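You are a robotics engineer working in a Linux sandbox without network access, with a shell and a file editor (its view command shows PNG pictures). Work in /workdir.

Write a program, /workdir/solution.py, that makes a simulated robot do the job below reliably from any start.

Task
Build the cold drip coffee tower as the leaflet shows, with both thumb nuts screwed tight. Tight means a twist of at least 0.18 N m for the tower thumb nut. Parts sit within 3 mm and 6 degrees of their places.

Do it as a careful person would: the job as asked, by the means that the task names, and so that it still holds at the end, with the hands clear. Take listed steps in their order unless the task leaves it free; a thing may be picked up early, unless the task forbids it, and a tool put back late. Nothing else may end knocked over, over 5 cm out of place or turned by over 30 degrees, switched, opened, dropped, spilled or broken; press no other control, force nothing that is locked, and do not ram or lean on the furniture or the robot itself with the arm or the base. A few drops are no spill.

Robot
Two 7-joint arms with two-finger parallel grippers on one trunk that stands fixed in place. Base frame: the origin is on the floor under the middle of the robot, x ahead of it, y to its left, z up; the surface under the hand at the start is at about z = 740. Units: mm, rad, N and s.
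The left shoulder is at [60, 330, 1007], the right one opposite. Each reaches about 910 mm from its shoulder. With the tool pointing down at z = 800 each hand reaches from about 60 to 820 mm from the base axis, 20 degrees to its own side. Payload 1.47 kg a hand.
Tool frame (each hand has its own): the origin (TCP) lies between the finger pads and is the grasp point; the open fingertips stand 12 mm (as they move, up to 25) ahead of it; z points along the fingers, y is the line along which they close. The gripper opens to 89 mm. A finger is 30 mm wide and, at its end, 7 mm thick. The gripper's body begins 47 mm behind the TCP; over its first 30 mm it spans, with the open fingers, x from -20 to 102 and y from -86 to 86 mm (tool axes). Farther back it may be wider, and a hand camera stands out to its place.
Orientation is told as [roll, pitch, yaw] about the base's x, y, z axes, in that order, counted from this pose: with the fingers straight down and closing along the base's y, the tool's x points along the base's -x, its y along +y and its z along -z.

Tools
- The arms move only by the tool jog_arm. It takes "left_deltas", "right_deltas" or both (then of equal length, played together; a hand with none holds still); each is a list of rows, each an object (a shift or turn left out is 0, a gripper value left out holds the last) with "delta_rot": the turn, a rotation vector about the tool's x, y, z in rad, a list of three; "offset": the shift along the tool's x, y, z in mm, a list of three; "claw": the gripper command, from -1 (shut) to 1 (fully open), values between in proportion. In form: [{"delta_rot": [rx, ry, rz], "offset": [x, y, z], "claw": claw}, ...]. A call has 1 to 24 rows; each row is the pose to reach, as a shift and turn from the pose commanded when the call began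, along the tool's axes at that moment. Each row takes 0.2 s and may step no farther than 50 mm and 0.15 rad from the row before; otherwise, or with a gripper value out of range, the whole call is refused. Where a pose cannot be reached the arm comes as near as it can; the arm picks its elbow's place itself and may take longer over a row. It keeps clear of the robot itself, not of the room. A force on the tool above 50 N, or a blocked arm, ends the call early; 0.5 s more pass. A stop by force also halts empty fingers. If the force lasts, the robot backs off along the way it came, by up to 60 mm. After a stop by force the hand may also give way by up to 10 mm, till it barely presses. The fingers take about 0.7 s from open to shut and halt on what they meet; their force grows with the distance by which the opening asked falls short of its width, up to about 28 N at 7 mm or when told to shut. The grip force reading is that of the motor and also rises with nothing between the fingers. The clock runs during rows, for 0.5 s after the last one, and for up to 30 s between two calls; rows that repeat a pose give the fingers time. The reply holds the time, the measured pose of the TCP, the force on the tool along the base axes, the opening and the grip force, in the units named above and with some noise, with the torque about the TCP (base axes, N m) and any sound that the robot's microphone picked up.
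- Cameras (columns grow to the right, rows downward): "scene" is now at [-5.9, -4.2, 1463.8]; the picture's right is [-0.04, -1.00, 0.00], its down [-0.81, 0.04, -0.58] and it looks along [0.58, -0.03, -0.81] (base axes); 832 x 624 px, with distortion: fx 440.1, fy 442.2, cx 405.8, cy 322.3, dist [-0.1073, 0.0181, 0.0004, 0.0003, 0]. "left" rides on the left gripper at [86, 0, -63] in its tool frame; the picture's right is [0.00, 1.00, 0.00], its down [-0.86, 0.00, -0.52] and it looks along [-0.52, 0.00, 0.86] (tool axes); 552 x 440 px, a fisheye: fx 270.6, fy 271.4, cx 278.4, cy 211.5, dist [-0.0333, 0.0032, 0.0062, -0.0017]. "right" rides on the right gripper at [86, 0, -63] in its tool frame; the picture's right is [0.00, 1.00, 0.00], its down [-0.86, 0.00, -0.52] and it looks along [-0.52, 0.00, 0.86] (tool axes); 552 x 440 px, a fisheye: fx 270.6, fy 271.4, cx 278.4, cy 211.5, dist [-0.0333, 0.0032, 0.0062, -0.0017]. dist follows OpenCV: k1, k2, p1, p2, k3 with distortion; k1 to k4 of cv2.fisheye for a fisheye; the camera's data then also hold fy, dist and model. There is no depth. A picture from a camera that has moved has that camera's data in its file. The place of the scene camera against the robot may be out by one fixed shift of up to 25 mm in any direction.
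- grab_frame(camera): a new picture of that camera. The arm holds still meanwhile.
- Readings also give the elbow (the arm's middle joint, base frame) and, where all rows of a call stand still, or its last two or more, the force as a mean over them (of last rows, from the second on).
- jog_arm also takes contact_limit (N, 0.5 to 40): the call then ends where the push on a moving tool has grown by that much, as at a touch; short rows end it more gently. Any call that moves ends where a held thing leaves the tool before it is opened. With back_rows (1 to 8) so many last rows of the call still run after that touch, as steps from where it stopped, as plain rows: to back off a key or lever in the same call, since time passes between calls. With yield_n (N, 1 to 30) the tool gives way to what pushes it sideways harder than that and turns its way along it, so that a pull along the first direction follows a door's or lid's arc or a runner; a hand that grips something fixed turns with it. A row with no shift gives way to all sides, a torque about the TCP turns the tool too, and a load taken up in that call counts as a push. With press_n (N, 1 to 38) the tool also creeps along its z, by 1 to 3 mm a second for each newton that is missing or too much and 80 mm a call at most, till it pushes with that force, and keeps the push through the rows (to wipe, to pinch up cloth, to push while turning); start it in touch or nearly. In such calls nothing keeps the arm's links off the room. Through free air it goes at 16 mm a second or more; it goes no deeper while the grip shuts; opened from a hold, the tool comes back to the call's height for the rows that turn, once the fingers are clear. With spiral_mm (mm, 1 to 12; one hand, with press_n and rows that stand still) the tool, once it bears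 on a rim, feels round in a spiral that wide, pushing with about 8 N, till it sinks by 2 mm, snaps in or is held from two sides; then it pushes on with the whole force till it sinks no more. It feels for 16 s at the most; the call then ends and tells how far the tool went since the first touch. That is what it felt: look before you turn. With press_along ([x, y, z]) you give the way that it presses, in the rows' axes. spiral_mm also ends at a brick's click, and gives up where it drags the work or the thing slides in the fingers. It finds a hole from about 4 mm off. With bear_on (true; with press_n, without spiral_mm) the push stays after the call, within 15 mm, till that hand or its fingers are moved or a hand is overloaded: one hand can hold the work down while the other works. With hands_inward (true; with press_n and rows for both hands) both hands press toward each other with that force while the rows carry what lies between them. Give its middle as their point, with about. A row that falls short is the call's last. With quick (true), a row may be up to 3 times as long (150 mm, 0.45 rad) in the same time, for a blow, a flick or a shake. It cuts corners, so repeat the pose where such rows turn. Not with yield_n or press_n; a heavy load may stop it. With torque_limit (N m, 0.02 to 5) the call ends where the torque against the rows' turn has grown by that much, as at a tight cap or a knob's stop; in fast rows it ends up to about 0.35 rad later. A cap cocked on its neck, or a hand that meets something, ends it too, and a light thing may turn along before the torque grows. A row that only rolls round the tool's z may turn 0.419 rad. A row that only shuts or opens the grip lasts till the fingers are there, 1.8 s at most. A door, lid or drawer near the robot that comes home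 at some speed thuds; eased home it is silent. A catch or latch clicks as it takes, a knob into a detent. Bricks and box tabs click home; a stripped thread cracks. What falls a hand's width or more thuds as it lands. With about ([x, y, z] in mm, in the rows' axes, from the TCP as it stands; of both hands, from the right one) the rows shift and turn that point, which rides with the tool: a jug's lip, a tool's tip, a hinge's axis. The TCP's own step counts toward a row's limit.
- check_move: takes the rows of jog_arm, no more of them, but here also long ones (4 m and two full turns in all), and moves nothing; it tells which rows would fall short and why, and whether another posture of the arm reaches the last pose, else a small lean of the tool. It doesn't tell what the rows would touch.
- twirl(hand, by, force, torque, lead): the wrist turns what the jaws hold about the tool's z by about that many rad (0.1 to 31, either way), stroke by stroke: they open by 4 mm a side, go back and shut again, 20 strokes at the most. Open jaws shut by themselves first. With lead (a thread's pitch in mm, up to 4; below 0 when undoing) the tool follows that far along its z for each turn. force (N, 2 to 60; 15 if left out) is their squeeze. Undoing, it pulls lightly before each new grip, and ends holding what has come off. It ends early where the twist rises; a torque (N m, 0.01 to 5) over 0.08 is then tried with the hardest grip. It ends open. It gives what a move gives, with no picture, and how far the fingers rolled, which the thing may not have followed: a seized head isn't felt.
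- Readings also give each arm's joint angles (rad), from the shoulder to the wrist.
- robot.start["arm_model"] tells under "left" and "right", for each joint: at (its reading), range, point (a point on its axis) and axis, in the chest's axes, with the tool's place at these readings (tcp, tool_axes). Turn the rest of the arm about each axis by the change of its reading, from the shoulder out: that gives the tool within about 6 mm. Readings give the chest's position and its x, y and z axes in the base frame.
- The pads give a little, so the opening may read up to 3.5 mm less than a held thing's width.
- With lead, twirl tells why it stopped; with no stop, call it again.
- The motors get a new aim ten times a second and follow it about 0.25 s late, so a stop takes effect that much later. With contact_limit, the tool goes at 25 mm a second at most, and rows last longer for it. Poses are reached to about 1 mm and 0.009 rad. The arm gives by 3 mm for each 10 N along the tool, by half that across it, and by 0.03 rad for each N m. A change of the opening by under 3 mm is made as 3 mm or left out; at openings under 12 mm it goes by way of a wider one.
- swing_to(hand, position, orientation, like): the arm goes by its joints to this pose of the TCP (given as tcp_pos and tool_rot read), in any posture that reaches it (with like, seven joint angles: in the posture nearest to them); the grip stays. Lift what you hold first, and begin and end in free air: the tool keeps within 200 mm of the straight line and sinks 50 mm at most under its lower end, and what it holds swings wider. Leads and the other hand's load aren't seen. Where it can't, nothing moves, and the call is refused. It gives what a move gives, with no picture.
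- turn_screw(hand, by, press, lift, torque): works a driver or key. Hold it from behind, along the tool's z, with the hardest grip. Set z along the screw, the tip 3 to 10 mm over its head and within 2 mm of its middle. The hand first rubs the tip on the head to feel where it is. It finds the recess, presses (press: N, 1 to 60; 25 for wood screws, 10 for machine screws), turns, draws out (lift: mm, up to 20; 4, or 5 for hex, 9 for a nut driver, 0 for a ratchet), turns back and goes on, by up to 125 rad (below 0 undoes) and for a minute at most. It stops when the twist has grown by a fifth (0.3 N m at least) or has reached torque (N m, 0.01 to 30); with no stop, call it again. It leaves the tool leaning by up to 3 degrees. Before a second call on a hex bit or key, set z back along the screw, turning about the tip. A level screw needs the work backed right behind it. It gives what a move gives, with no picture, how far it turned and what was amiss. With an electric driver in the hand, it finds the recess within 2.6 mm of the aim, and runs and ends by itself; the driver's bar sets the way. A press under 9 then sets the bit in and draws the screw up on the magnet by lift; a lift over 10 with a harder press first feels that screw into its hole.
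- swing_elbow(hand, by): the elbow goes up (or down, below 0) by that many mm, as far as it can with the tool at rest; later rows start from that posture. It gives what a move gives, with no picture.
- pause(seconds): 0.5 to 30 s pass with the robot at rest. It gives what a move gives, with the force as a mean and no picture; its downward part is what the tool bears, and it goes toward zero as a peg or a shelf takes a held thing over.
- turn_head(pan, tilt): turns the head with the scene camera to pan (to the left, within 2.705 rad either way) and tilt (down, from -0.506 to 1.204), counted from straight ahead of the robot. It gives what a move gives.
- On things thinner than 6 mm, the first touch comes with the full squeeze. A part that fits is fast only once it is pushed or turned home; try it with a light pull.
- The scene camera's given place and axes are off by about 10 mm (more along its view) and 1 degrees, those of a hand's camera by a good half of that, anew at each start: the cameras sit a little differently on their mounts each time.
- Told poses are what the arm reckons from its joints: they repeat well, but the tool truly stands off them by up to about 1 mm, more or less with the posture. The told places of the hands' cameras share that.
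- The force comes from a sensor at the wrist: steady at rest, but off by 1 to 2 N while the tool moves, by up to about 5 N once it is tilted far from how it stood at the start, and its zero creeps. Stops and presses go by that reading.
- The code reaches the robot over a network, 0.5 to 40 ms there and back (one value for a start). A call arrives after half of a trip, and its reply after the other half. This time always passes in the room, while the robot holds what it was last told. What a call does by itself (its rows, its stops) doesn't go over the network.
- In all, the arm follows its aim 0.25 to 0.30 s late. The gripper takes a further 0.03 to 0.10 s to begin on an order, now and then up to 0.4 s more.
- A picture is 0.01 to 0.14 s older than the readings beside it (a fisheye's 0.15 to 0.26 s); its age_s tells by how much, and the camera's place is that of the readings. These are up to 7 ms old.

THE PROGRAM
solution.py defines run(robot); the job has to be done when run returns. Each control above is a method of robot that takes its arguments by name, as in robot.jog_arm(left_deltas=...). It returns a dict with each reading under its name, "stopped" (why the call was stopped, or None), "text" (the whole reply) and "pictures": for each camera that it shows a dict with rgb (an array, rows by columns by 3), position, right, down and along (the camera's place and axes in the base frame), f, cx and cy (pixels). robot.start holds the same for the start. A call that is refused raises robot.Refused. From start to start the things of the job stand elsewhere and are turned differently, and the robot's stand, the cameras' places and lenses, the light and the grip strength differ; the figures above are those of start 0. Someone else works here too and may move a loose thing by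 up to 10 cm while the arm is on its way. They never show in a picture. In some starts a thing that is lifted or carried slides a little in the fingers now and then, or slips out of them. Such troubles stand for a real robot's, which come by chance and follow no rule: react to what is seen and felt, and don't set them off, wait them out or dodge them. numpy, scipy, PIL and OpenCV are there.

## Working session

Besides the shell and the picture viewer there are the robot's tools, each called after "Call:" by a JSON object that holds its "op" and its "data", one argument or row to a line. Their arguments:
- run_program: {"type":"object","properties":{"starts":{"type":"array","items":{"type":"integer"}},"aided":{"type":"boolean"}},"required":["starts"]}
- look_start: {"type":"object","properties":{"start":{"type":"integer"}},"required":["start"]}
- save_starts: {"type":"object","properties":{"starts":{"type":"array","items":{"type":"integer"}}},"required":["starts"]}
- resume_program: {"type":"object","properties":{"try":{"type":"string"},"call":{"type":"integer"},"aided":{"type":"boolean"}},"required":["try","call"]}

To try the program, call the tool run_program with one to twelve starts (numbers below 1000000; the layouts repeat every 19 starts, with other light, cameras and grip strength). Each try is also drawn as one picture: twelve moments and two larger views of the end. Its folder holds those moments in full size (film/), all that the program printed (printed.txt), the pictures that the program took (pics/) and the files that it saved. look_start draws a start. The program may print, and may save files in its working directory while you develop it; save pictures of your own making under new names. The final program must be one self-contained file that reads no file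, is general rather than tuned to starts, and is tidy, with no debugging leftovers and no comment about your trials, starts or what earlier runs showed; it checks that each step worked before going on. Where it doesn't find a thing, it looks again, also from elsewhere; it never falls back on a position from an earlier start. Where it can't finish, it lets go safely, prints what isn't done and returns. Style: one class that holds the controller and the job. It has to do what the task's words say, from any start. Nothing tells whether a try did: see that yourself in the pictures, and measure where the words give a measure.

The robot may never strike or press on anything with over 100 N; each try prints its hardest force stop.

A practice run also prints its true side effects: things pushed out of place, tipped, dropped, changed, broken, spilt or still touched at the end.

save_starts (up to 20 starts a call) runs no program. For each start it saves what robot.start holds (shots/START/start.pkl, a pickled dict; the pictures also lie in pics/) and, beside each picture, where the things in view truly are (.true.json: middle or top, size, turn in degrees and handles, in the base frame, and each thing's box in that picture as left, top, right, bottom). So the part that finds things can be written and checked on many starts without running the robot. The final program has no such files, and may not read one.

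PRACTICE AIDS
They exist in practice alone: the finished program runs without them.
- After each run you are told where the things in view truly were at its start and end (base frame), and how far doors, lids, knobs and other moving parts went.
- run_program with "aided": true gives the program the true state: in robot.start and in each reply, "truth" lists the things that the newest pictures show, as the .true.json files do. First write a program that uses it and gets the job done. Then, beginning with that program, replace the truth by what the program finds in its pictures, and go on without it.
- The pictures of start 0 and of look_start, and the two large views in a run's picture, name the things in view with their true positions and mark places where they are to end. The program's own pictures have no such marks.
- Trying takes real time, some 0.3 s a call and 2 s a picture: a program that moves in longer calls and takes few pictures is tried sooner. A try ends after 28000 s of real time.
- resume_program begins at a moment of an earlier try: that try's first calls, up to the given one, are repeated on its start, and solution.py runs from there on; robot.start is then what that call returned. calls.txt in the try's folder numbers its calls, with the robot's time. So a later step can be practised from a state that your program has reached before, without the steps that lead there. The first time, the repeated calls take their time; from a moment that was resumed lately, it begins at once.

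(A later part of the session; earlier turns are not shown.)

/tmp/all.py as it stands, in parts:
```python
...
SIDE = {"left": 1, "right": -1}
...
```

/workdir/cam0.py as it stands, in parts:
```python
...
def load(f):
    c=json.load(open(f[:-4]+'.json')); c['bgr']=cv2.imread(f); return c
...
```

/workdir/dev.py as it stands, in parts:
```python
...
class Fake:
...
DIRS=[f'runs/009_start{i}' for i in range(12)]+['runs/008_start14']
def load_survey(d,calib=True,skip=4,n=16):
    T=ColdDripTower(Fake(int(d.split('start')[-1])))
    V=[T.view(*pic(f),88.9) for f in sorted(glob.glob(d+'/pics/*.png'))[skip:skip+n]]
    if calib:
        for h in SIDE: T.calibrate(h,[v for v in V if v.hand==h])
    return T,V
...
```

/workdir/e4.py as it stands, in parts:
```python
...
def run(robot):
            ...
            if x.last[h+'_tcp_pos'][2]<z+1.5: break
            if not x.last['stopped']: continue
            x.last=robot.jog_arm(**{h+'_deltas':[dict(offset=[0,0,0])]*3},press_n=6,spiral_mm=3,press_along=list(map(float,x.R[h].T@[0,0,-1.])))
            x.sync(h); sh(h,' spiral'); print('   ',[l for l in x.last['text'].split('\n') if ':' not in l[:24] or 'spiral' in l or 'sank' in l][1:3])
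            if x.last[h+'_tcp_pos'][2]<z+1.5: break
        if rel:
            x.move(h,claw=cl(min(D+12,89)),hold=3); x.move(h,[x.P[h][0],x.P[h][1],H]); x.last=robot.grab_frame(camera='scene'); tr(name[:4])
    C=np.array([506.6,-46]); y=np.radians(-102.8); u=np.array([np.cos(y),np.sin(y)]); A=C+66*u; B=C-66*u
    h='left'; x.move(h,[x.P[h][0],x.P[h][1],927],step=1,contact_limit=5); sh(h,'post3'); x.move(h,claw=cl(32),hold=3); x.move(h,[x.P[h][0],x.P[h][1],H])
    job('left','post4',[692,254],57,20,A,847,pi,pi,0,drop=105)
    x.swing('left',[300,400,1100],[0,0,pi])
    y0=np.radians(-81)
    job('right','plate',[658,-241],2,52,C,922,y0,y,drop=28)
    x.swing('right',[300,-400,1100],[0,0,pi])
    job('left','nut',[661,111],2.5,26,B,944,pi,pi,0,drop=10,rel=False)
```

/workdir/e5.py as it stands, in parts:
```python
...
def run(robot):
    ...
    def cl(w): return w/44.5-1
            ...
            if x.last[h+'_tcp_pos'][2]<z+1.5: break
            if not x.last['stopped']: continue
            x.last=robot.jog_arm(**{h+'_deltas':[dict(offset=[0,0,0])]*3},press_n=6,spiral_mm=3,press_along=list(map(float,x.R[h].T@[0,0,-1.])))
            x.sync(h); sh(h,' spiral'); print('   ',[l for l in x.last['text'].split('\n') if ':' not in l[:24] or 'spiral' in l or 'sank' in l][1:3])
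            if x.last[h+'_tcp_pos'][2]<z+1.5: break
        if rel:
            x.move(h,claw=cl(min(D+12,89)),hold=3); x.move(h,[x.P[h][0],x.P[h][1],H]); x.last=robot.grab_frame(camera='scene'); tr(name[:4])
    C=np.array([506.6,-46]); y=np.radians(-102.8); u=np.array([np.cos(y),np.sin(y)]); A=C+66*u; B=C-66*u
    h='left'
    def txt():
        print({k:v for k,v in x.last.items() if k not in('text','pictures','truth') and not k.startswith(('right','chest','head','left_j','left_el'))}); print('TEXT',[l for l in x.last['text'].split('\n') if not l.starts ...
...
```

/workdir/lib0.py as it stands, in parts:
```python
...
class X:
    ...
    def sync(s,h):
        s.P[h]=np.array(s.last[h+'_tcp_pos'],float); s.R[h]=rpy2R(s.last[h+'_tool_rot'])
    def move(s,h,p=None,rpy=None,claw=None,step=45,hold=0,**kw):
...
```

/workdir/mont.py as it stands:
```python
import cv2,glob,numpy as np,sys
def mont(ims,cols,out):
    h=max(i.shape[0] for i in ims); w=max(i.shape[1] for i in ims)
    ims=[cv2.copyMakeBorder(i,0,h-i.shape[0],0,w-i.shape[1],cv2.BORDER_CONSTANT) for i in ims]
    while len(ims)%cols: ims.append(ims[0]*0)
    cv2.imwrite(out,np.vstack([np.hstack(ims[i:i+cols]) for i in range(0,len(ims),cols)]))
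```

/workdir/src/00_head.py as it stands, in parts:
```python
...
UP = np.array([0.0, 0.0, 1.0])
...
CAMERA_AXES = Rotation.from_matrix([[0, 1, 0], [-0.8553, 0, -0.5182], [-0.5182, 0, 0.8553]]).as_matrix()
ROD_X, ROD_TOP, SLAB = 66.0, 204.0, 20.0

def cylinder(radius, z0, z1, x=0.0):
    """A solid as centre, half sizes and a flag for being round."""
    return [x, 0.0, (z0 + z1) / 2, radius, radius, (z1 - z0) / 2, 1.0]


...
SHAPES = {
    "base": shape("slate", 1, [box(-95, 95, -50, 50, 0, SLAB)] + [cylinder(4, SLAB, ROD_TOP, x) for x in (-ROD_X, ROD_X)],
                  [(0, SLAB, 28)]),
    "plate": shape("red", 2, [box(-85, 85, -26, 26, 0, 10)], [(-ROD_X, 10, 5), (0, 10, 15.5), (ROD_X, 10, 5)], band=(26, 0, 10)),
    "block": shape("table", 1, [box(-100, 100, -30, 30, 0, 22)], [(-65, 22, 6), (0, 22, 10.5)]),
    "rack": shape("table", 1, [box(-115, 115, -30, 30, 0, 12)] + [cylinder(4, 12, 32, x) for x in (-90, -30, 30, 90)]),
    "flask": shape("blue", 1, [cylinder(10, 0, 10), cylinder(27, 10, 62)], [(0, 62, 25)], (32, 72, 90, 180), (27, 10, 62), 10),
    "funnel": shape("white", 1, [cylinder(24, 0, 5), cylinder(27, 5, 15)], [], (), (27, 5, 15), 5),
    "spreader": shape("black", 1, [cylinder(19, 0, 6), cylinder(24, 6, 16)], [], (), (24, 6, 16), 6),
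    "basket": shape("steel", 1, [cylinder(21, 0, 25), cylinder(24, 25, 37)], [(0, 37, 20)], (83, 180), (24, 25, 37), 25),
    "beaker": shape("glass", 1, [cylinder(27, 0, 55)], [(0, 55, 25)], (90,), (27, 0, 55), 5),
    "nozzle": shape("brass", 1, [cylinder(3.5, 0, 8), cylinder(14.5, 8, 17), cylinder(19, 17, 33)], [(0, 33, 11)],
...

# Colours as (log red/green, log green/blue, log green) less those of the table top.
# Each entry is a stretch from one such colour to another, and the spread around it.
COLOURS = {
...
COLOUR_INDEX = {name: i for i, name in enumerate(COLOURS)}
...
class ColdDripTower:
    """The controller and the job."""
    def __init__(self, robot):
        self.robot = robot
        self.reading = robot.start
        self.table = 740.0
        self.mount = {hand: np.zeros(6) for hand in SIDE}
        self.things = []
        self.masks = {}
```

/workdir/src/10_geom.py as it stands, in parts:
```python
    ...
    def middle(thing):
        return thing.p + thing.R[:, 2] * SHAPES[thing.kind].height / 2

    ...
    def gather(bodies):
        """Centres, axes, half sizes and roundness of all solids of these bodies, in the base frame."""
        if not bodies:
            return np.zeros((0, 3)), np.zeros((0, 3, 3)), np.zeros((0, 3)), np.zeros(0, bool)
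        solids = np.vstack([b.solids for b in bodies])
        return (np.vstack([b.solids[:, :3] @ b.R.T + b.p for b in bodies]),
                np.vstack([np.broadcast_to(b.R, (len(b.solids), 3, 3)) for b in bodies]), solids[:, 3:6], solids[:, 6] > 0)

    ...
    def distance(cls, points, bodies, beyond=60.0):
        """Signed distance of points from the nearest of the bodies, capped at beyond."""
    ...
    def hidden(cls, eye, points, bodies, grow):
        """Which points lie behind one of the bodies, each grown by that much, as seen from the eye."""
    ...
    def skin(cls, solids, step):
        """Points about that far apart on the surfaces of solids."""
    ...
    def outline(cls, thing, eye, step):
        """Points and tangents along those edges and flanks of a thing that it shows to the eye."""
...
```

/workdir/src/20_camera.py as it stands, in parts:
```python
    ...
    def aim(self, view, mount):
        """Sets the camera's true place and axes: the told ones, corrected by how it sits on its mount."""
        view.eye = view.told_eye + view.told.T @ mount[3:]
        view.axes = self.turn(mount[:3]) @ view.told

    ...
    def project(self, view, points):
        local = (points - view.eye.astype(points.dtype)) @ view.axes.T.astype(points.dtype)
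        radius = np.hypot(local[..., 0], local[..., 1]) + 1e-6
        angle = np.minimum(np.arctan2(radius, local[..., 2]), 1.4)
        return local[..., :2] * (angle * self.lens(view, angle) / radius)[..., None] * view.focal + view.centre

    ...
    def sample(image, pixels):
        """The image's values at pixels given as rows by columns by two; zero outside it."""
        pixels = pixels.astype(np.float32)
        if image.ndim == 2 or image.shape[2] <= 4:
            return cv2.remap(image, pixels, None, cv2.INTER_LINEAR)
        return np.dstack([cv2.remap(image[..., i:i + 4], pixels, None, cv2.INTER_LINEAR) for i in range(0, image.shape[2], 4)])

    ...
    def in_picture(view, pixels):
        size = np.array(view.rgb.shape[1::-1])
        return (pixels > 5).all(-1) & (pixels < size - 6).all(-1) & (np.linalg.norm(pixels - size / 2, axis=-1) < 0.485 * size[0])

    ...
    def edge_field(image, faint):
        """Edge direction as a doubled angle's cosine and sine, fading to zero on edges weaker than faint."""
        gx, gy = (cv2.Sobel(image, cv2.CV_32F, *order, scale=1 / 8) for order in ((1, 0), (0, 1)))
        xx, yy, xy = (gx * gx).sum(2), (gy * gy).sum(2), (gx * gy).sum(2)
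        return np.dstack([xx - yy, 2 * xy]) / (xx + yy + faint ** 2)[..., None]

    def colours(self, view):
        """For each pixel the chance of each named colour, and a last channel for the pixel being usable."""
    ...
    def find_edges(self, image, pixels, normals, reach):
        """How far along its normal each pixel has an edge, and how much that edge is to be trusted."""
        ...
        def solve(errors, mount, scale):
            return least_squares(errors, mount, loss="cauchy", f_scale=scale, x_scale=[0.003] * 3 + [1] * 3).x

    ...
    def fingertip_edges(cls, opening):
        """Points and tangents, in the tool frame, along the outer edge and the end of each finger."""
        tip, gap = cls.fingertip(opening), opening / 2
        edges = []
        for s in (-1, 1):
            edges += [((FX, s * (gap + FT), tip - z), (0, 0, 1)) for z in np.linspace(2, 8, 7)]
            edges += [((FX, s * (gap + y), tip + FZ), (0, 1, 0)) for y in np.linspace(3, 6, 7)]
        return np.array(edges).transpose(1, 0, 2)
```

Call:
{"op": "resume_program", "data": {
  "try": "014_start0",
  "call": 159,
  "aided": true
}}

```text
start 0: the program ran to its end; ended at 494 s after 9 calls; force stops 0; side effects: none; picture: runs/015_start0/film.png
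truly, at the start (base frame, mm): drip tower base middle [509.0, -47.0, 842.0], turned -96.0 degrees; coffee beaker middle [523.0, 457.0, 767.0], turned 58.0 degrees; beaker funnel middle [371.0, 109.0, 747.0], turned 177.0 degrees; amber filter cup middle [351.0, -115.0, 761.0], turned -4.0 degrees; mesh basket middle [400.0, -218.0, 758.0], turned 19.0 degrees; spreader lid middle [419.0, -505.0, 748.0], turned 18.0 degrees; brass drip nozzle middle [564.0, -383.0, 756.0], turned -107.0 degrees; blue water flask middle [398.0, -326.0, 771.0], turned 105.0 degrees; wooden flask lid middle [482.0, -361.0, 775.0], turned -90.0 degrees; tower post middle [443.0, 124.0, 777.0], turned -5.0 degrees; tower post middle [307.0, 191.0, 777.0], turned -175.0 degrees; tower post middle [692.0, 254.0, 777.0], turned 36.0 degrees; tower post middle [432.0, 235.0, 787.0], turned 7.0 degrees; tower plate middle [437.0, 270.0, 745.0], turned -94.0 degrees; tower plate middle [658.0, -241.0, 745.0], turned -81.0 degrees; tower thumb nut middle [661.0, 111.0, 747.0], turned -5.0 degrees
truly, at the end (base frame, mm): drip tower base middle [507.0, -46.0, 842.0], turned -102.0 degrees; coffee beaker middle [508.0, -45.0, 783.0], turned 104.0 degrees; beaker funnel middle [508.0, -45.0, 812.0], turned -137.0 degrees; amber filter cup middle [507.0, -45.0, 860.0], turned 42.0 degrees; mesh basket middle [507.0, -45.0, 872.0], turned 65.0 degrees; spreader lid middle [507.0, -45.0, 893.0], turned 64.0 degrees; brass drip nozzle middle [564.0, -383.0, 756.0], turned -107.0 degrees; blue water flask middle [398.0, -326.0, 771.0], turned 105.0 degrees; wooden flask lid middle [482.0, -361.0, 775.0], turned -90.0 degrees; tower post middle [521.0, 19.0, 799.0], turned -10.0 degrees; tower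 post middle [521.0, 19.0, 884.0], turned -177.0 degrees; tower post middle [493.0, -110.0, 884.0], turned 37.0 degrees; tower post middle [493.0, -110.0, 799.0], turned -23.0 degrees; tower plate middle [507.0, -45.0, 842.0], turned -103.0 degrees; tower plate middle [507.0, -46.0, 927.0], turned -102.0 degrees; tower thumb nut middle [521.0, 18.0, 939.0], turned -20.0 degrees
nut down [521.1, 17.5, 967.2] F [0.5, -1.2, -0.1] w 24.9 stopped in row 13 (l 339.5
    tower thumb nut [521.0, 18.0, 946.0] 0 [939.0, 953.0]
twirl [521.9, 17.2, 965.7] F [0.1, 0.1, -0.3] w 38.1  358.6
    []
[0.003, -0.007, 0.0] [0.01, 0.03, -0.01]
    tower thumb nut [521.0, 18.0, 945.0] 0 [938.0, 952.0]
twirl [521.1, 17.3, 963.1] F [0.1, 0.0, -0.2] w 38.1  408.3
    []
[0.01, -0.007, 0.002] [0.01, 0.04, -0.01]
    tower thumb nut [521.0, 18.0, 943.0] 0 [936.0, 950.0]
twirl [520.9, 17.8, 960.1] F [-0.3, 0.1, -0.4] w 38.1  467.9
    []
[-0.002, -0.009, -0.354] [-0.01, -0.01, -0.01]
    tower thumb nut [521.0, 18.0, 939.0] 0 [932.0, 946.0]
twirl [520.5, 17.5, 959.9] F [-0.2, 0.3, 0.0] w 38.1 the twist at the wri 493.5
    []
[-0.004, -0.009, 0.283] [-0.05, -0.01, -0.01]
    tower thumb nut [521.0, 18.0, 939.0] 0 [932.0, 946.0]
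```

```bash
cd /workdir && cat runs/015_start0/calls.txt | tail -9; ls runs/015_start0; python3 - <<'EOF'
s=open('e4.py').read()
i=s.index("    h='left'; x.move")
s=s[:i]+"""    h='left'
    def txt():
        print({k:v for k,v in x.last.items() if k not in('text','pictures','truth') and not k.startswith(('right','chest','head','left_j','left_el'))}); print('TEXT',[l for l in x.last['text'].split('\\n') if not l.startswith(('right','chest','head','left_','t:'))])
    for by,tq in ((31,0.3),(3,0.3),(3,0.45)):
        x.last=robot.twirl(hand=h,by=by,force=15,torque=tq,lead=1.25); txt()
"""
open('e5.py','w').write(s)
EOF
cat lib0.py kin.py e5.py > solution.py; python3 -c "import solution"
```

```text
160 339.5 s jog_arm
161 358.6 s twirl
162 358.6 s grab_frame
163 408.3 s twirl
164 408.3 s grab_frame
165 467.9 s twirl
166 467.9 s grab_frame
167 493.5 s twirl
168 493.6 s grab_frame
calls.txt
film
film.png
pics
printed.txt
solution.py
```

Call:
{"op": "resume_program", "data": {
  "try": "015_start0",
  "call": 164,
  "aided": true
}}

```text
start 0: the program ran to its end; ended at 513 s after 3 calls; force stops 0; side effects: none; picture: runs/016_start0/film.png
truly, at the start (base frame, mm): drip tower base middle [509.0, -47.0, 842.0], turned -96.0 degrees; coffee beaker middle [523.0, 457.0, 767.0], turned 58.0 degrees; beaker funnel middle [371.0, 109.0, 747.0], turned 177.0 degrees; amber filter cup middle [351.0, -115.0, 761.0], turned -4.0 degrees; mesh basket middle [400.0, -218.0, 758.0], turned 19.0 degrees; spreader lid middle [419.0, -505.0, 748.0], turned 18.0 degrees; brass drip nozzle middle [564.0, -383.0, 756.0], turned -107.0 degrees; blue water flask middle [398.0, -326.0, 771.0], turned 105.0 degrees; wooden flask lid middle [482.0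, -361.0, 775.0], turned -90.0 degrees; tower post middle [443.0, 124.0, 777.0], turned -5.0 degrees; tower post middle [307.0, 191.0, 777.0], turned -175.0 degrees; tower post middle [692.0, 254.0, 777.0], turned 36.0 degrees; tower post middle [432.0, 235.0, 787.0], turned 7.0 degrees; tower plate middle [437.0, 270.0, 745.0], turned -94.0 degrees; tower plate middle [658.0, -241.0, 745.0], turned -81.0 degrees; tower thumb nut middle [661.0, 111.0, 747.0], turned -5.0 degrees
truly, at the end (base frame, mm): drip tower base middle [507.0, -46.0, 842.0], turned -102.0 degrees; coffee beaker middle [508.0, -45.0, 783.0], turned 104.0 degrees; beaker funnel middle [508.0, -45.0, 812.0], turned -137.0 degrees; amber filter cup middle [507.0, -45.0, 860.0], turned 42.0 degrees; mesh basket middle [507.0, -45.0, 872.0], turned 65.0 degrees; spreader lid middle [507.0, -45.0, 893.0], turned 64.0 degrees; brass drip nozzle middle [564.0, -383.0, 756.0], turned -107.0 degrees; blue water flask middle [398.0, -326.0, 771.0], turned 105.0 degrees; wooden flask lid middle [482.0, -361.0, 775.0], turned -90.0 degrees; tower post middle [521.0, 19.0, 799.0], turned -10.0 degrees; tower post middle [521.0, 19.0, 884.0], turned -177.0 degrees; tower post middle [493.0, -110.0, 884.0], turned 37.0 degrees; tower post middle [493.0, -110.0, 799.0], turned -23.0 degrees; tower plate middle [507.0, -45.0, 842.0], turned -103.0 degrees; tower plate middle [507.0, -45.0, 927.0], turned -103.0 degrees; tower thumb nut middle [521.0, 18.0, 939.0], turned -21.0 degrees
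{'stopped': None, 't': 467.9, 'left_tcp_pos': [521.0, 17.7, 960.1], 'left_tool_rot': [-0.002, -0.009, -0.354], 'left_contact_force': [-0.3, 0.1, -0.4], 'left_mean force': [-0.28, 0.16, -0.37], 'left_wrist_torque': [-0.01, -0.01, -0.01], 'left_grip_width': 38.1, 'left_gripper_force': 0.1, 'fingers rolled': 16.057, 'strokes': 6}
TEXT ['fingers rolled: 16.057', 'strokes: 6']
{'stopped': None, 't': 490.7, 'left_tcp_pos': [520.6, 17.9, 959.7], 'left_tool_rot': [-0.011, -0.002, -0.222], 'left_contact_force': [-0.2, 0.0, -0.1], 'left_mean force': [-0.22, 0.06, -0.44], 'left_wrist_torque': [0.01, -0.01, 0.01], 'left_grip_width': 38.1, 'left_gripper_force': 0.1, 'fingers rolled': 3.002, 'strokes': 3}
TEXT ['fingers rolled: 3.002', 'strokes: 3']
{'stopped': None, 't': 513.4, 'left_tcp_pos': [520.7, 17.8, 959.7], 'left_tool_rot': [-0.005, 0.005, -0.073], 'left_contact_force': [-0.1, -0.1, -0.2], 'left_mean force': [-0.08, -0.26, -0.18], 'left_wrist_torque': [0.03, 0.01, -0.01], 'left_grip_width': 38.1, 'left_gripper_force': 0.0, 'fingers rolled': 3.002, 'strokes': 3}
TEXT ['fingers rolled: 3.002', 'strokes: 3']
```

```bash
cd /workdir
python3 - <<'EOF'
s=open('e4.py').read()
i=s.index("    h='left'; x.move")
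s=s[:i]+"""    h='left'
    x.move(h,claw=-1,hold=4); x.sync(h); out=[]
    for i in range(24):
        x.last=robot.jog_arm(left_deltas=[dict(delta_rot=[0,0,0.1])]*3); out.append((x.last['left_tool_rot'][2],x.last['left_wrist_torque'][2],x.last['left_grip_width']))
    print(out)
    x.last=robot.jog_arm(left_deltas=[dict(claw=cl(38))]*3); x.sync(h); x.move(h,rpy=[0,0,0])
    x.last=robot.twirl(hand=h,by=31,force=15,torque=0.3,lead=1.25); print(x.last['stopped'],x.last['fingers rolled'],x.last['strokes'],x.last['t'])
    x.last=robot.twirl(hand=h,by=31,force=15,torque=0.25,lead=1.25); print(x.last['stopped'],x.last['fingers rolled'],x.last['strokes'],x.last['t'])
"""
open('e5.py','w').write(s)
EOF
cat lib0.py kin.py e5.py > solution.py; python3 -c "import solution"
```

```text
(no output)
```

Call:
{"op": "resume_program", "data": {
  "try": "015_start0",
  "call": 165,
  "aided": true
}}

```text
start 0: the program ran to its end; ended at 535 s after 29 calls; force stops 0; side effects: none; picture: runs/017_start0/film.png
truly, at the start (base frame, mm): drip tower base middle [509.0, -47.0, 842.0], turned -96.0 degrees; coffee beaker middle [523.0, 457.0, 767.0], turned 58.0 degrees; beaker funnel middle [371.0, 109.0, 747.0], turned 177.0 degrees; amber filter cup middle [351.0, -115.0, 761.0], turned -4.0 degrees; mesh basket middle [400.0, -218.0, 758.0], turned 19.0 degrees; spreader lid middle [419.0, -505.0, 748.0], turned 18.0 degrees; brass drip nozzle middle [564.0, -383.0, 756.0], turned -107.0 degrees; blue water flask middle [398.0, -326.0, 771.0], turned 105.0 degrees; wooden flask lid middle [482.0, -361.0, 775.0], turned -90.0 degrees; tower post middle [443.0, 124.0, 777.0], turned -5.0 degrees; tower post middle [307.0, 191.0, 777.0],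 turned -175.0 degrees; tower post middle [692.0, 254.0, 777.0], turned 36.0 degrees; tower post middle [432.0, 235.0, 787.0], turned 7.0 degrees; tower plate middle [437.0, 270.0, 745.0], turned -94.0 degrees; tower plate middle [658.0, -241.0, 745.0], turned -81.0 degrees; tower thumb nut middle [661.0, 111.0, 747.0], turned -5.0 degrees
truly, at the end (base frame, mm): drip tower base middle [507.0, -44.0, 842.0], turned -102.0 degrees; coffee beaker middle [508.0, -43.0, 783.0], turned 105.0 degrees; beaker funnel middle [508.0, -43.0, 812.0], turned -136.0 degrees; amber filter cup middle [507.0, -43.0, 860.0], turned 43.0 degrees; mesh basket middle [507.0, -42.0, 872.0], turned 65.0 degrees; spreader lid middle [507.0, -42.0, 893.0], turned 65.0 degrees; brass drip nozzle middle [564.0, -383.0, 756.0], turned -107.0 degrees; blue water flask middle [398.0, -326.0, 771.0], turned 105.0 degrees; wooden flask lid middle [482.0, -361.0, 775.0], turned -90.0 degrees; tower post middle [521.0, 22.0, 799.0], turned -10.0 degrees; tower post middle [520.0, 21.0, 884.0], turned -176.0 degrees; tower post middle [493.0, -108.0, 884.0], turned 38.0 degrees; tower post middle [493.0, -108.0, 799.0], turned -22.0 degrees; tower plate middle [507.0, -43.0, 842.0], turned -102.0 degrees; tower plate middle [507.0, -43.0, 927.0], turned -102.0 degrees; tower thumb nut middle [520.0, 21.0, 939.0], turned -24.0 degrees
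[(-0.447, -0.01, 24.9), (-0.55, 0.01, 24.9), (-0.651, 0.02, 24.9), (-0.751, -0.02, 24.9), (-0.848, 0.0, 24.9), (-0.953, 0.0, 24.9), (-1.051, 0.01, 24.9), (-1.15, 0.01, 24.9), (-1.245, 0.01, 24.9), (-1.243, 0.02, 24.9), (-1.245, 0.01, 24.9), (-1.245, -0.01, 24.9), (-1.245, -0.03, 24.9), (-1.245, -0.02, 24.9), (-1.245, -0.02, 24.9), (-1.245, 0.01, 24.9), (-1.245, -0.02, 24.9), (-1.245, 0.0, 24.9), (-1.245, 0.0, 24.9), (-1.245, 0.0, 24.9), (-1.245, 0.01, 24.9), (-1.245, 0.01, 24.9), (-1.245, 0.0, 24.9), (-1.245, 0.0, 24.9)]
the twist at the wrist rose to the torque asked for 2.705 3 521.0
the twist at the wrist rose to the torque asked for 0.611 2 534.7
```

```bash
cd /workdir
python3 - <<'EOF'
import re
s=open('src/00_head.py').read()
s=s.replace("66.0, 204.0, 20.0","66.0, 204.0, 22.0")
s=s.replace('[cylinder(24, 0, 5), cylinder(27, 5, 15)], [], (), (27, 5, 15), 5)','[cylinder(24, 0, 6), cylinder(27, 6, 15)], [], (), (27, 6, 15), 6)')
s=s.replace('[cylinder(21, 0, 25), cylinder(24, 25, 37)], [(0, 37, 20)], (83, 180), (24, 25, 37), 25)','[cylinder(21, 0, 27), cylinder(24, 27, 37)], [(0, 37, 20)], (83, 180), (24, 27, 37), 27)')
s=s.replace('(27, 0, 55), 5)','(27, 0, 55), 6)')
open('src/00_head.py','w').write(s)
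s=open('src/20_camera.py').read()
s=s.replace("(FX, s * (gap + FT), tip - z)","(15, s * (gap + 7.6), tip - z)").replace("(FX, s * (gap + y), tip + FZ)","(15, s * (gap + y), tip - 1.8)")
open('src/20_camera.py','w').write(s)
EOF
cat > src/30_fit.py <<'EOF'
    # ------------------------------------------------------------------ measuring things

    def seen_edges(self, view, things, others, step):
        """Those outline points of things that the picture should show, with their pixels and normals."""
        points, tangents = map(np.vstack, zip(*[self.outline(thing, view.eye, step) for thing in things]))
        keep = self.in_picture(view, self.project(view, points))
        keep[keep] = ~self.hidden(view.eye, points[keep], [view.fingers], 1.0)
        keep[keep] = ~self.hidden(view.eye, points[keep], list(others) + (things if len(things) > 1 else []), -0.3)
        return (points[keep], *self.normals(view, points[keep], tangents[keep]))

    def best_views(self, thing, views, count):
        """The views that show a thing largest and nearest their middle."""
        def worth(view):
            local = view.axes @ (self.middle(thing) - view.eye)
            pixel = self.project(view, self.middle(thing)[None])
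            clear = self.in_picture(view, pixel)[0] and not self.hidden(view.eye, self.middle(thing)[None], [view.fingers], 0.0)[0]
            return clear * (0.5 + local[2] / np.linalg.norm(local)) / np.linalg.norm(local)
        return [view for view in sorted(views, key=worth, reverse=True)[:count] if worth(view) > 0]

    def support(self, things, views, others=()):
        """How well edges in the pictures follow the outlines of things, from zero to one, and on how many points."""
        agreement = []
        for view in views:
            points, pixels, normals = self.seen_edges(view, things, others, 4.0)
            if len(points):
                x, y = normals.T
                agreement.append((self.sample(view.grain, pixels[None])[0] * np.c_[x * x - y * y, 2 * x * y]).sum(1))
        count = sum(map(len, agreement))
        return (np.concatenate(agreement).mean() if count else 0.0), count

    def fit(self, things, views, spread, reaches, others=(), frame=np.eye(3)):
        """Moves things as one body until their outlines lie on edges of the pictures.

        spread: how far they are likely to be off, as a turn and a shift along the axes of frame.
        reaches: how many pixels away edges are looked for in each round.
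        """
        total, stiffness = np.zeros(6), np.diag(1 / np.square(spread))
        for reach in reaches:
            pivot, slopes, offsets, trusts = self.middle(things[0]), [], [], []
            for view in views:
                points, pixels, normals = self.seen_edges(view, things, others, 3.0 if reach < 3 else 5.0)
                if len(points):
                    offset, trust = self.find_edges(view.smooth, pixels, normals, reach)
                    push = np.stack([((self.project(view, points + 0.1 * axis) - pixels) * normals).sum(1) / 0.1 for axis in frame.T], 1)
                    slopes.append(np.c_[np.cross((points - pivot) @ frame, push), push])
                    offsets.append(offset)
                    trusts.append(trust)
            if not slopes:
                return
            slopes, offsets, trusts, step = np.vstack(slopes), np.concatenate(offsets), np.concatenate(trusts), np.zeros(6)
            for scale in np.array([1.0, 0.5, 0.3, 0.3]) * reach:
                weighted = slopes.T * trusts / (1 + ((offsets - slopes @ step) / scale) ** 2) / scale ** 2 / 4
                step = np.linalg.solve(weighted @ slopes + stiffness, weighted @ offsets - stiffness @ total)
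            total += step
            turn = self.turn(frame @ step[:3])
            for thing in things:
                thing.p, thing.R = turn @ (thing.p - pivot) + pivot + frame @ step[3:], turn @ thing.R

EOF
cat >> dev.py <<'EOF'
AB={'amber filter cup':'cup','beaker funnel':'funnel','blue water flask':'flask','brass drip nozzle':'nozzle','coffee beaker':'beaker','drip tower base':'base','mesh basket':'basket','spreader lid':'spreader','tower plate':'plate','tower post':'post','tower thumb nut':'nut','wooden flask lid':'lid','drilled wooden block':'block'}
def truth(d):
    out=[]
    for t in json.load(open(d+'/truth.json'))['truth']:
        if t['name'] in AB and not any(o['kind']==AB[t['name']] and np.linalg.norm(np.subtract(o['centre'],t['centre']))<4 for o in out): out.append(dict(t,kind=AB[t['name']]))
    return out
def cached(d):
    f='/tmp/mount_'+d.split('/')[-1]+'.pkl'; T,V=load_survey(d,not os.path.exists(f))
    if not os.path.exists(f): pickle.dump(T.mount,open(f,'wb'))
    T.mount=pickle.load(open(f,'rb'))
    for v in V: T.aim(v,T.mount[v.hand])
    return T,V
def from_truth(T,t):
    R=T.turn(UP*np.radians(t['yaw'])); return T.thing(t['kind'],np.array(t['centre'][:2]+[t['foot_top_z'][0]]),R)
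EOF
cat > t7.py <<'EOF'
from dev import *
E={}
for d in DIRS:
    T,V=cached(d); th=[from_truth(T,t) for t in truth(d) if not t['tilt']]; t0=time.time()
    for t in th:
        p0=t.p.copy(); t.p+=[2,-2,1]; W=T.best_views(t,V,8); o=[x for x in th if x is not t]
        T.fit([t],W,[1e-4,1e-4,0.05 if t.kind in('base','plate','block') else 1e-4,5,5,5],(5,3,2,1.5),o)
        E.setdefault(t.kind,[]).append(np.r_[t.p-p0,T.support([t],W,o)[0],len(W)])
    print(d,round(time.time()-t0,1),E['base'][-1])
for k,e in E.items(): e=np.array(e); print(k.ljust(9),len(e),'mean',e.mean(0),'sd',e.std(0)[:3],'minsup',e[:,3].min().round(2),'max',np.abs(e[:,:3]).max(0))
EOF
python3 t7.py
```

```text
runs/009_start0 1.2 [-0.9   0.6   0.86  0.87  8.  ]
runs/009_start1 1.1 [ 0.96 -0.63  0.95  0.89  8.  ]
runs/009_start2 1.1 [ 0.18 -0.32  0.93  0.9   8.  ]
runs/009_start3 1.1 [ 0.24 -1.82 -0.02  0.86  7.  ]
runs/009_start4 1.0 [1.37 1.65 2.84 0.84 8.  ]
runs/009_start5 0.9 [0.1  0.61 0.54 0.89 6.  ]
runs/009_start6 1.0 [0.78 0.4  0.23 0.87 8.  ]
runs/009_start7 1.1 [-0.24 -0.83  0.8   0.86  8.  ]
runs/009_start8 1.1 [ 1.04 -0.06 -0.94  0.89  8.  ]
runs/009_start9 1.0 [-0.47 -0.44  0.2   0.88  8.  ]
runs/009_start10 1.1 [-0.24  0.3   0.12  0.88  8.  ]
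runs/009_start11 1.0 [ 0.32  0.05 -0.2   0.88  8.  ]
runs/008_start14 0.9 [ 0.04  0.17 -1.07  0.87  8.  ]
base      13 mean [ 0.24 -0.02  0.4   0.87  7.77] sd [0.62 0.81 0.94] minsup 0.84 max [1.37 1.82 2.84]
beaker    13 mean [ 0.47 -0.08 -0.33  0.73  8.  ] sd [0.8  0.41 1.02] minsup 0.67 max [2.25 0.79 2.13]
funnel    13 mean [ 0.35  0.06 -0.22  0.92  8.  ] sd [0.68 0.61 0.49] minsup 0.84 max [1.33 1.1  0.95]
cup       13 mean [-0.05 -0.01  0.57  0.8   8.  ] sd [0.52 0.97 1.12] minsup 0.74 max [1.1  1.83 2.7 ]
basket    13 mean [0.18 0.16 1.06 0.82 7.77] sd [0.76 0.79 1.16] minsup 0.77 max [1.31 1.43 3.6 ]
spreader  13 mean [-0.13  0.09 -0.53  0.91  7.85] sd [0.68 1.23 0.86] minsup 0.86 max [1.55 2.56 2.74]
nozzle    11 mean [ 0.03 -0.07  0.63  0.8   7.64] sd [0.67 1.15 0.56] minsup 0.7 max [1.49 2.67 1.53]
flask     11 mean [0.06 0.01 1.29 0.8  7.73] sd [0.68 0.74 0.67] minsup 0.72 max [1.28 1.73 2.53]
lid       13 mean [ 0.09  0.41 -0.68  0.68  7.69] sd [0.78 1.25 0.89] minsup 0.65 max [1.32 2.51 3.04]
post      48 mean [ 0.27 -0.12 -0.39  0.81  7.94] sd [0.63 0.56 0.89] minsup 0.54 max [1.46 1.48 2.6 ]
plate     26 mean [0.18 0.05 0.11 0.81 7.85] sd [0.78 0.96 0.82] minsup 0.66 max [1.66 2.71 1.82]
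nut       13 mean [ 0.28  0.08 -0.51  0.79  8.  ] sd [0.68 0.61 0.86] minsup 0.71 max [1.09 1.2  2.48]
```

```bash
cd /workdir && cat > src/35_find.py <<'EOF'
    # ------------------------------------------------------------------ finding things

    def colour_volume(self, views, low, high):
        """For each voxel over a stretch of the table, the share of the views that show each colour there."""
        x, y = np.meshgrid(*[np.arange(a, b, VOXEL, dtype=np.float32) for a, b in zip(low, high)], indexing="ij")
        layers = []
        for z in self.table + VOXEL * (np.arange(LAYERS) + 0.5):
            grid = np.dstack([x, y, np.full_like(x, z)])
            total = sum(self.sample(self.colours(view), self.project(view, grid)) for view in views)
            layers.append(total[..., :-1] / np.maximum(total[..., -1:], min(2.5, len(views))))
        return np.ascontiguousarray(np.moveaxis(np.stack(layers, 2), 3, 0))

    def rest_pose(self, kind, tilt, yaw):
        """A thing of that kind lying at that tilt on the plane z = 0, with its middle over the origin."""
        thing = self.thing(kind, np.zeros(3), self.turn(UP * yaw) @ self.turn([0, np.radians(tilt), 0]))
        thing.p -= np.r_[self.middle(thing)[:2], self.lowest(thing)]
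        return thing

    def lowest(self, thing):
        centre, axes, half, is_round = self.gather([thing])
        up = np.abs(axes[:, 2])
        sideways = np.where(is_round, np.hypot(up[:, 0], up[:, 1]) * half[:, 0], (up[:, :2] * half[:, :2]).sum(1))
        return (centre[:, 2] - sideways - up[:, 2] * half[:, 2]).min()

    def stencil(self, kind, tilt, yaw):
        """Voxels, counted from the spot that it rests on, inside a thing and in a shell around it."""
        if (kind, tilt, yaw) not in self.stencils:
            voxels = np.mgrid[-14:15, -14:15, 0:LAYERS].reshape(3, -1).T
            gap = self.distance((voxels + [0, 0, 0.5]) * VOXEL, [self.rest_pose(kind, tilt, yaw)])
            order = np.random.default_rng(0).permutation
            self.stencils[kind, tilt, yaw] = order(voxels[gap < -0.5])[:160], order(voxels[(gap > 3) & (gap < 9)])[:240]
        return self.stencils[kind, tilt, yaw]

    def round_guesses(self, kind, volume, low):
        """Poses at which a round part's shape matches a patch of its colour."""
        shape = SHAPES[kind]
        volume = np.pad(volume[COLOUR_INDEX[shape.colour]], ((14, 14), (14, 14), (0, 6)))
        cells = np.argwhere(ndimage.uniform_filter(volume, 3).max(2)[14:-14, 14:-14] > 0.3)
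        if not len(cells):
            return []
        stride, flat, guesses = np.array(volume.strides) // volume.itemsize, volume.ravel(), []
        for tilt in (0,) + shape.rests:
            yaws = np.arange(0, np.pi if kind in REVERSIBLE else 2 * np.pi, np.pi / 12) if tilt % 180 else [0.0]
            poses, scores = list(itertools.product(yaws, (0, 3, 5))), []
            for yaw, layer in poses:
                first = (cells + 14) @ stride[:2] + layer
                inside, shell = (flat[first[:, None] + voxels @ stride].mean(1) for voxels in self.stencil(kind, tilt, yaw))
                scores.append(inside - shell)
            best, scores = np.argmax(scores, 0), np.max(scores, 0)
            for _ in range(2 * shape.count + 1):
                i = scores.argmax()
                if scores[i] < 0.12:
                    break
                thing = self.rest_pose(kind, tilt, poses[best[i]][0])
                thing.p += np.r_[low + cells[i] * VOXEL, self.table + poses[best[i]][1] * 3.8]
                thing.match = scores[i]
                guesses.append(thing)
                scores[np.linalg.norm(cells - cells[i], axis=1) * VOXEL < 24] = 0
        return guesses

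    def flat_guesses(self, kind, views, low, high):
        """Poses at which the top face of an oblong thing matches edges and colour at its height."""
        shape = SHAPES[kind]
        length, width, half_height = shape.solids[0, 3:6]
        x, y = np.meshgrid(*[np.arange(a, b, 2, dtype=np.float32) for a, b in zip(low, high)])
        grid = np.dstack([x, y, np.full_like(x, self.table + 2 * half_height)])
        total = np.zeros(x.shape + (4,), np.float32)
        for view in views:
            pixels = self.project(view, grid)
            colour, free = self.sample(self.colours(view)[..., [COLOUR_INDEX[shape.colour], -1]], pixels).transpose(2, 0, 1)
            edges = self.edge_field(cv2.GaussianBlur(self.sample(view.smooth, pixels), (0, 0), 0.8), 4.0)
            total += np.dstack([edges * free[..., None], colour, free])
        field = total[..., :3] / np.maximum(total[..., 3:], min(2.5, len(views)))
        u, v = np.meshgrid(*[np.arange(-124, 125, 2.0)] * 2)
        yaws, scores = np.arange(0, np.pi, np.pi / 60), []
        for yaw in yaws:
            along, across = np.abs(u * np.cos(yaw) + v * np.sin(yaw)) - length, np.abs(v * np.cos(yaw) - u * np.sin(yaw)) - width
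            ends, sides = (np.abs(along) < 1.5) & (across < -2), (np.abs(across) < 1.5) & (along < -2)
            rim, face = ends / ends.sum() * 0.3 - sides / sides.sum() * 0.7, np.maximum(along, across) < 0
            kernels = rim * np.cos(2 * yaw), rim * np.sin(2 * yaw), 0.5 * face / face.sum()
            scores.append(sum(cv2.filter2D(field[..., i], -1, kernels[i], borderType=cv2.BORDER_CONSTANT) for i in range(3)))
        best, scores, guesses = np.argmax(scores, 0), np.max(scores, 0), []
        for _ in range(shape.count + 3):
            i = np.unravel_index(scores.argmax(), scores.shape)
            guesses.append(self.thing(kind, [x[i], y[i], self.table], self.turn(UP * yaws[best[i]])))
            guesses[-1].match = scores[i] - 0.5
            scores[np.hypot(x - x[i], y - y[i]) < 25] = -1
        return guesses

    def measure(self, thing, views, shift, reaches, height=None):
        """Fits a loose thing to the views, free to move as it can on its support. Gives its edges' support."""
        others = [other for other in self.things if other is not thing]
        views = self.best_views(thing, views, 7)
        lean = np.hypot(*thing.R[:2, 2])
        frame = self.turn(UP * np.arctan2(thing.R[1, 2], thing.R[0, 2]))
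        turn = 0.03 * shift if lean > 0.1 or not thing.solids[0, 6] else 1e-4
        spread = [1e-4, 0.02 * shift if lean > 0.1 else 1e-4, turn, shift, shift, height or shift]
        self.fit([thing], views, spread, reaches, others, frame)
        return self.support([thing], views, others)[0]

    def overlaps(self, thing):
        """Whether a thing would reach well into a known one."""
        inner = self.skin(thing.solids, 8.0) @ thing.R.T + thing.p
        inner = np.vstack([inner, (inner + self.middle(thing)) / 2])
        return (self.distance(inner, [other for other in self.things if other is not thing], 10.0) < -2.5).mean() > 0.08

    def find(self, kinds, views, low, high):
        """Adds to the known things those of these kinds that are missing and that the views show between low and high."""
        guesses, volume = [], None
        for kind in kinds:
            if SHAPES[kind].solids[0, 6]:
                volume = self.colour_volume(views, low, high) if volume is None else volume
                guesses += self.round_guesses(kind, volume, low)
            else:
                guesses += self.flat_guesses(kind, views, low, high)
        for thing in guesses:
            thing.score = self.measure(thing, views, 5.0, (5, 3, 2))
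        self.guesses = guesses
        for thing in sorted(guesses, key=lambda thing: -thing.score - thing.match):
            if self.missing(thing.kind) and not self.overlaps(thing) and self.measure(thing, views, 2.0, (2, 1.5)) > 0.5:
                self.things.append(thing)

    def known(self, kind):
        return [thing for thing in self.things if thing.kind == kind]

    def missing(self, kind):
        return SHAPES[kind].count - len(self.known(kind))

EOF
python3 - <<'EOF'
s=open('src/00_head.py').read()
s=s.replace("self.masks = {}","self.stencils = {}").replace("ROD_X, ROD_TOP","VOXEL, LAYERS = 4.0, 26\nROD_X, ROD_TOP").replace("\n# Colours as","REVERSIBLE = (\"plate\", \"post\", \"nut\")\n\n# Colours as")
open('src/00_head.py','w').write(s)
EOF
cat >> dev.py <<'EOF'
def tiltof(t): return np.degrees(np.arccos(np.clip(t.R[2,2],-1,1)))
def desc(T,t): m=T.middle(t); return f"{t.kind}({m[0]:.0f},{m[1]:.0f},z{T.lowest(t):.0f},t{tiltof(t):.0f} m{getattr(t,'match',0):.2f} s{getattr(t,'score',0):.2f})"
def compare(T,d):
    tr=truth(d); used=set(); msg=[]
    for t in tr:
        c=[(np.linalg.norm((T.middle(x)-t['centre'])[:2])+0.5*abs(T.lowest(x)-t['foot_top_z'][0]),i) for i,x in enumerate(T.things) if x.kind==t['kind']]
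        e,i=min(c) if c else (999,-1)
        if e<(9 if t['tilt'] else 5) and (abs(tiltof(T.things[i])-t['tilt'])<8 or abs(180-tiltof(T.things[i])-t['tilt'])<8 and t['kind'] in REVERSIBLE): used.add(i)
        else: msg.append(f"MISS {t['kind']}{t['centre']}t{t['tilt']}")
    return msg,[x for i,x in enumerate(T.things) if i not in used]
EOF
cat > t8.py <<'EOF'
from dev import *
for d in [DIRS[int(a)] for a in sys.argv[1:]] or DIRS:
    T,V=cached(d); t0=time.time(); lo,hi=np.array([220.,-720]),np.array([900.,640])
    T.find(['base','plate','block','rack'],V,lo,hi); t1=time.time(); G=T.guesses
    T.find([k for k in SHAPES if SHAPES[k].solids[0,6]],V,lo,hi); G=G+T.guesses
    msg,extra=compare(T,d)
    print(d[9:],f'{t1-t0:.0f}+{time.time()-t1:.0f}s',len(G),msg,[desc(T,x) for x in extra],[k for k in SHAPES if T.missing(k)])
    pickle.dump((T.things,G),open('/tmp/things_'+d.split('/')[-1]+'.pkl','wb'))
EOF
python3 t8.py 0 & python3 t8.py 11; wait
```

```text
start11 15+13s 111 ['MISS basket[335.0, -414.0, 758.0]t0'] ['rack(554,342,z738,t0 m0.46 s0.65)', 'block(476,-169,z740,t0 m0.34 s0.63)', 'nut(268,377,z739,t0 m0.62 s0.70)', 'basket(335,-414,z762,t180 m0.41 s0.50)'] []
start0 15+14s 111 ['MISS post[432.0, 235.0, 787.0]t0'] ['rack(592,230,z739,t0 m0.58 s0.73)', 'block(481,-292,z740,t0 m0.42 s0.71)', 'nut(371,265,z738,t0 m0.64 s0.78)'] ['post']
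```

```bash
cd /workdir && export OMP_NUM_THREADS=1; python3 t8.py 1 2 3 4 5 6 > /tmp/a.txt & python3 t8.py 7 8 9 10 12 >/tmp/b.txt; wait; cat /tmp/a.txt /tmp/b.txt | sed -E "s/'(rack|block)\([^)]*\)',? ?//g"; cat > t9.py <<'EOF'
from dev import *
d=DIRS[int(sys.argv[1])]; T=ColdDripTower(Fake(0)); 
import __main__
th,G=pickle.load(open('/tmp/things_'+d.split('/')[-1]+'.pkl','rb'))
for k in sys.argv[2:]: print([desc(T,g)+'*'*any(g is t for t in th) for g in G if g.kind==k])
EOF
python3 t9.py 0 post; python3 t9.py 11 basket
```

```text
start1 15+14s 110 ['MISS cup[457.0, -496.0, 761.0]t0', 'MISS basket[423.0, -407.0, 758.0]t0'] ['nut(488,-20,z740,t0 m0.66 s0.81)', 'basket(424,-407,z767,t180 m0.48 s0.60)', 'cup(457,-496,z748,t180 m0.35 s0.62)'] []
start2 16+14s 111 ['MISS basket[383.0, -632.0, 758.0]t0', 'MISS nozzle[546.0, -578.0, 756.0]t0', 'MISS post[545.0, 77.0, 787.0]t0'] ['nut(450,-34,z740,t0 m0.67 s0.83)', 'nozzle(544,-585,z740,t27 m0.62 s0.75)'] ['basket', 'post']
start3 15+14s 111 ['MISS basket[385.0, -388.0, 758.0]t0'] ['nut(464,100,z740,t0 m0.67 s0.83)'] ['basket']
start4 15+13s 111 ['MISS lid[495.0, -331.0, 775.0]t0'] ['nut(439,337,z738,t0 m0.67 s0.85)'] ['lid']
start5 15+13s 110 [] ['nut(427,124,z741,t0 m0.68 s0.85)'] []
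start6 14+14s 111 ['MISS basket[658.0, -314.0, 758.0]t0'] ['nut(570,338,z740,t0 m0.68 s0.83)'] ['basket']
start7 15+14s 111 ['MISS basket[308.0, -156.0, 758.0]t0', 'MISS nut[641.0, 302.0, 747.0]t0'] ['nut(321,190,z740,t0 m0.65 s0.81)'] ['basket', 'nut']
start8 16+13s 111 ['MISS basket[360.0, -235.0, 758.0]t0'] ['nut(743,448,z738,t0 m0.71 s0.72)', 'basket(361,-236,z747,t0 m0.40 s0.71)'] []
start9 15+14s 109 ['MISS basket[599.0, -491.0, 758.0]t0', 'MISS post[443.0, 142.0, 760.0]t90'] ['nut(386,211,z740,t0 m0.68 s0.87)'] ['basket', 'post']
start10 15+13s 111 ['MISS basket[605.0, -399.0, 758.0]t0'] ['nut(419,34,z741,t0 m0.64 s0.79)', 'basket(604,-401,z764,t180 m0.50 s0.57)'] []
start14 15+14s 110 ['MISS cup[297.0, -40.0, 761.0]t0', 'MISS basket[314.0, -265.0, 758.0]t0', 'MISS nozzle[499.0, -83.0, 759.0]t90'] ['nut(338,98,z738,t0 m0.69 s0.81)', 'cup(297,-41,z746,t180 m0.49 s0.55)', 'basket(316,-267,z747,t0 m0.36 s0.62)'] ['nozzle']
['post(694,253,z740,t0 m0.58 s0.89)*', 'post(444,124,z738,t0 m0.58 s0.86)*', 'post(308,191,z738,t0 m0.54 s0.83)*', 'post(889,403,z738,t0 m0.34 s0.15)', 'post(887,210,z744,t0 m0.34 s0.10)', 'post(887,510,z762,t0 m0.32 s0.10)', 'post(888,263,z742,t0 m0.32 s0.07)', 'post(245,625,z759,t0 m0.28 s0.10)', 'post(456,280,z741,t0 m0.27 s0.14)', 'post(885,242,z732,t86 m0.46 s0.22)', 'post(667,-191,z735,t91 m0.42 s0.62)', 'post(681,-284,z734,t86 m0.42 s0.57)', 'post(457,317,z732,t94 m0.41 s0.48)', 'post(679,-314,z733,t85 m0.40 s0.36)', 'post(425,319,z729,t95 m0.40 s0.60)', 'post(672,-229,z736,t88 m0.40 s0.46)', 'post(488,-378,z750,t86 m0.39 s0.24)', 'post(419,224,z729,t85 m0.37 s0.47)']
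['basket(336,-413,z752,t0 m0.37 s0.53)', 'basket(882,-701,z750,t0 m0.35 s0.01)', 'basket(239,-705,z757,t0 m0.31 s0.01)', 'basket(337,-414,z748,t87 m0.39 s0.11)', 'basket(881,-700,z736,t84 m0.38 s-0.03)', 'basket(239,-706,z750,t85 m0.35 s0.03)', 'basket(335,-414,z762,t180 m0.41 s0.50)*', 'basket(236,-701,z758,t180 m0.33 s0.02)', 'basket(881,-701,z750,t180 m0.32 s0.01)']
```

```bash
cd /workdir && cat > t10.py <<'EOF'
from dev import *
for d in DIRS:
    T,V=cached(d); th=[from_truth(T,t) for t in truth(d) if not t['tilt']]; s=d[9:].ljust(8)
    for h in SIDE:
        E=[]
        for t0 in th:
            t=T.thing(t0.kind,t0.p,t0.R); W=T.best_views(t,[v for v in V if v.hand==h],8); o=[x for x in th if x is not t0]
            if len(W)<5 or t.p[1]*SIDE[h]<-80: continue
            T.fit([t],W,[1e-4,1e-4,0.05 if t.kind in('base','plate','block') else 1e-4,5,5,5],(4,2,1.5),o); E.append(t.p-t0.p)
        E=np.array(E); s+=f' | {len(E):2d} {np.median(E,0)} sd{E.std(0)} along {T.mount[h][5]:.1f}'.ljust(66)
    print(s)
EOF
python3 t10.py
```

```text
start0   |  8 [ 1.09  0.05 -1.14] sd[0.48 0.44 0.52] along -6.7            |  8 [-1.33  0.46  0.9 ] sd[0.26 0.4  0.71] along 1.2            
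start1   |  7 [ 0.67 -0.05  0.13] sd[0.21 0.39 0.48] along -5.6            | 11 [ 1.05 -0.14  0.1 ] sd[0.39 0.32 0.53] along 12.6           
start2   |  8 [ 0.05 -0.08 -0.43] sd[0.29 0.21 0.52] along -7.1            |  9 [ 0.06 -0.52  1.07] sd[0.33 0.45 0.81] along 1.0            
start3   | 11 [-0.35 -0.56 -0.13] sd[0.52 0.44 0.29] along -3.9            |  7 [0.73 0.38 0.56] sd[0.52 0.39 0.58] along -3.1              
start4   |  9 [ 1.75 -0.31 -0.63] sd[0.37 0.34 0.6 ] along -4.9            | 11 [0.56 2.65 1.2 ] sd[0.32 0.5  0.99] along -4.6              
start5   |  8 [ 0.02  0.17 -0.17] sd[0.25 0.35 0.35] along 7.5             |  8 [0.34 1.17 0.55] sd[0.27 0.36 0.73] along 11.3              
start6   |  7 [-1.11  0.95 -0.38] sd[0.23 0.29 0.2 ] along -4.1            | 12 [ 0.6  -0.02  0.82] sd[0.39 0.37 0.62] along -5.5           
start7   | 12 [ 0.04 -0.98 -0.57] sd[0.42 0.35 0.7 ] along -2.7            |  7 [-1.11  0.45 -0.58] sd[0.65 1.02 1.13] along -5.9           
start8   | 10 [ 0.46 -0.44 -0.81] sd[0.26 0.2  0.5 ] along 16.5            |  7 [ 0.79 -1.75 -0.49] sd[0.46 1.36 0.98] along -5.7           
start9   |  8 [-0.36 -0.67 -0.38] sd[0.38 0.19 0.46] along 9.4             | 10 [-0.7  -0.63 -0.26] sd[0.41 0.58 0.78] along 0.2            
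start10  |  8 [-1.11  0.31 -0.33] sd[0.38 0.54 0.51] along 1.9             |  9 [-0.31  0.69 -0.2 ] sd[0.47 0.2  0.66] along 3.6            
start11  | 10 [ 0.51 -0.07 -1.2 ] sd[0.36 0.57 0.5 ] along -3.2            |  6 [ 0.29  2.12 -1.16] sd[0.5  0.69 0.63] along 3.0            
start14  | 10 [ 0.28  0.48 -0.84] sd[0.52 0.59 0.33] along 9.8             |  5 [ 0.9  -1.15 -3.12] sd[0.49 0.39 0.67] along -14.6          
```

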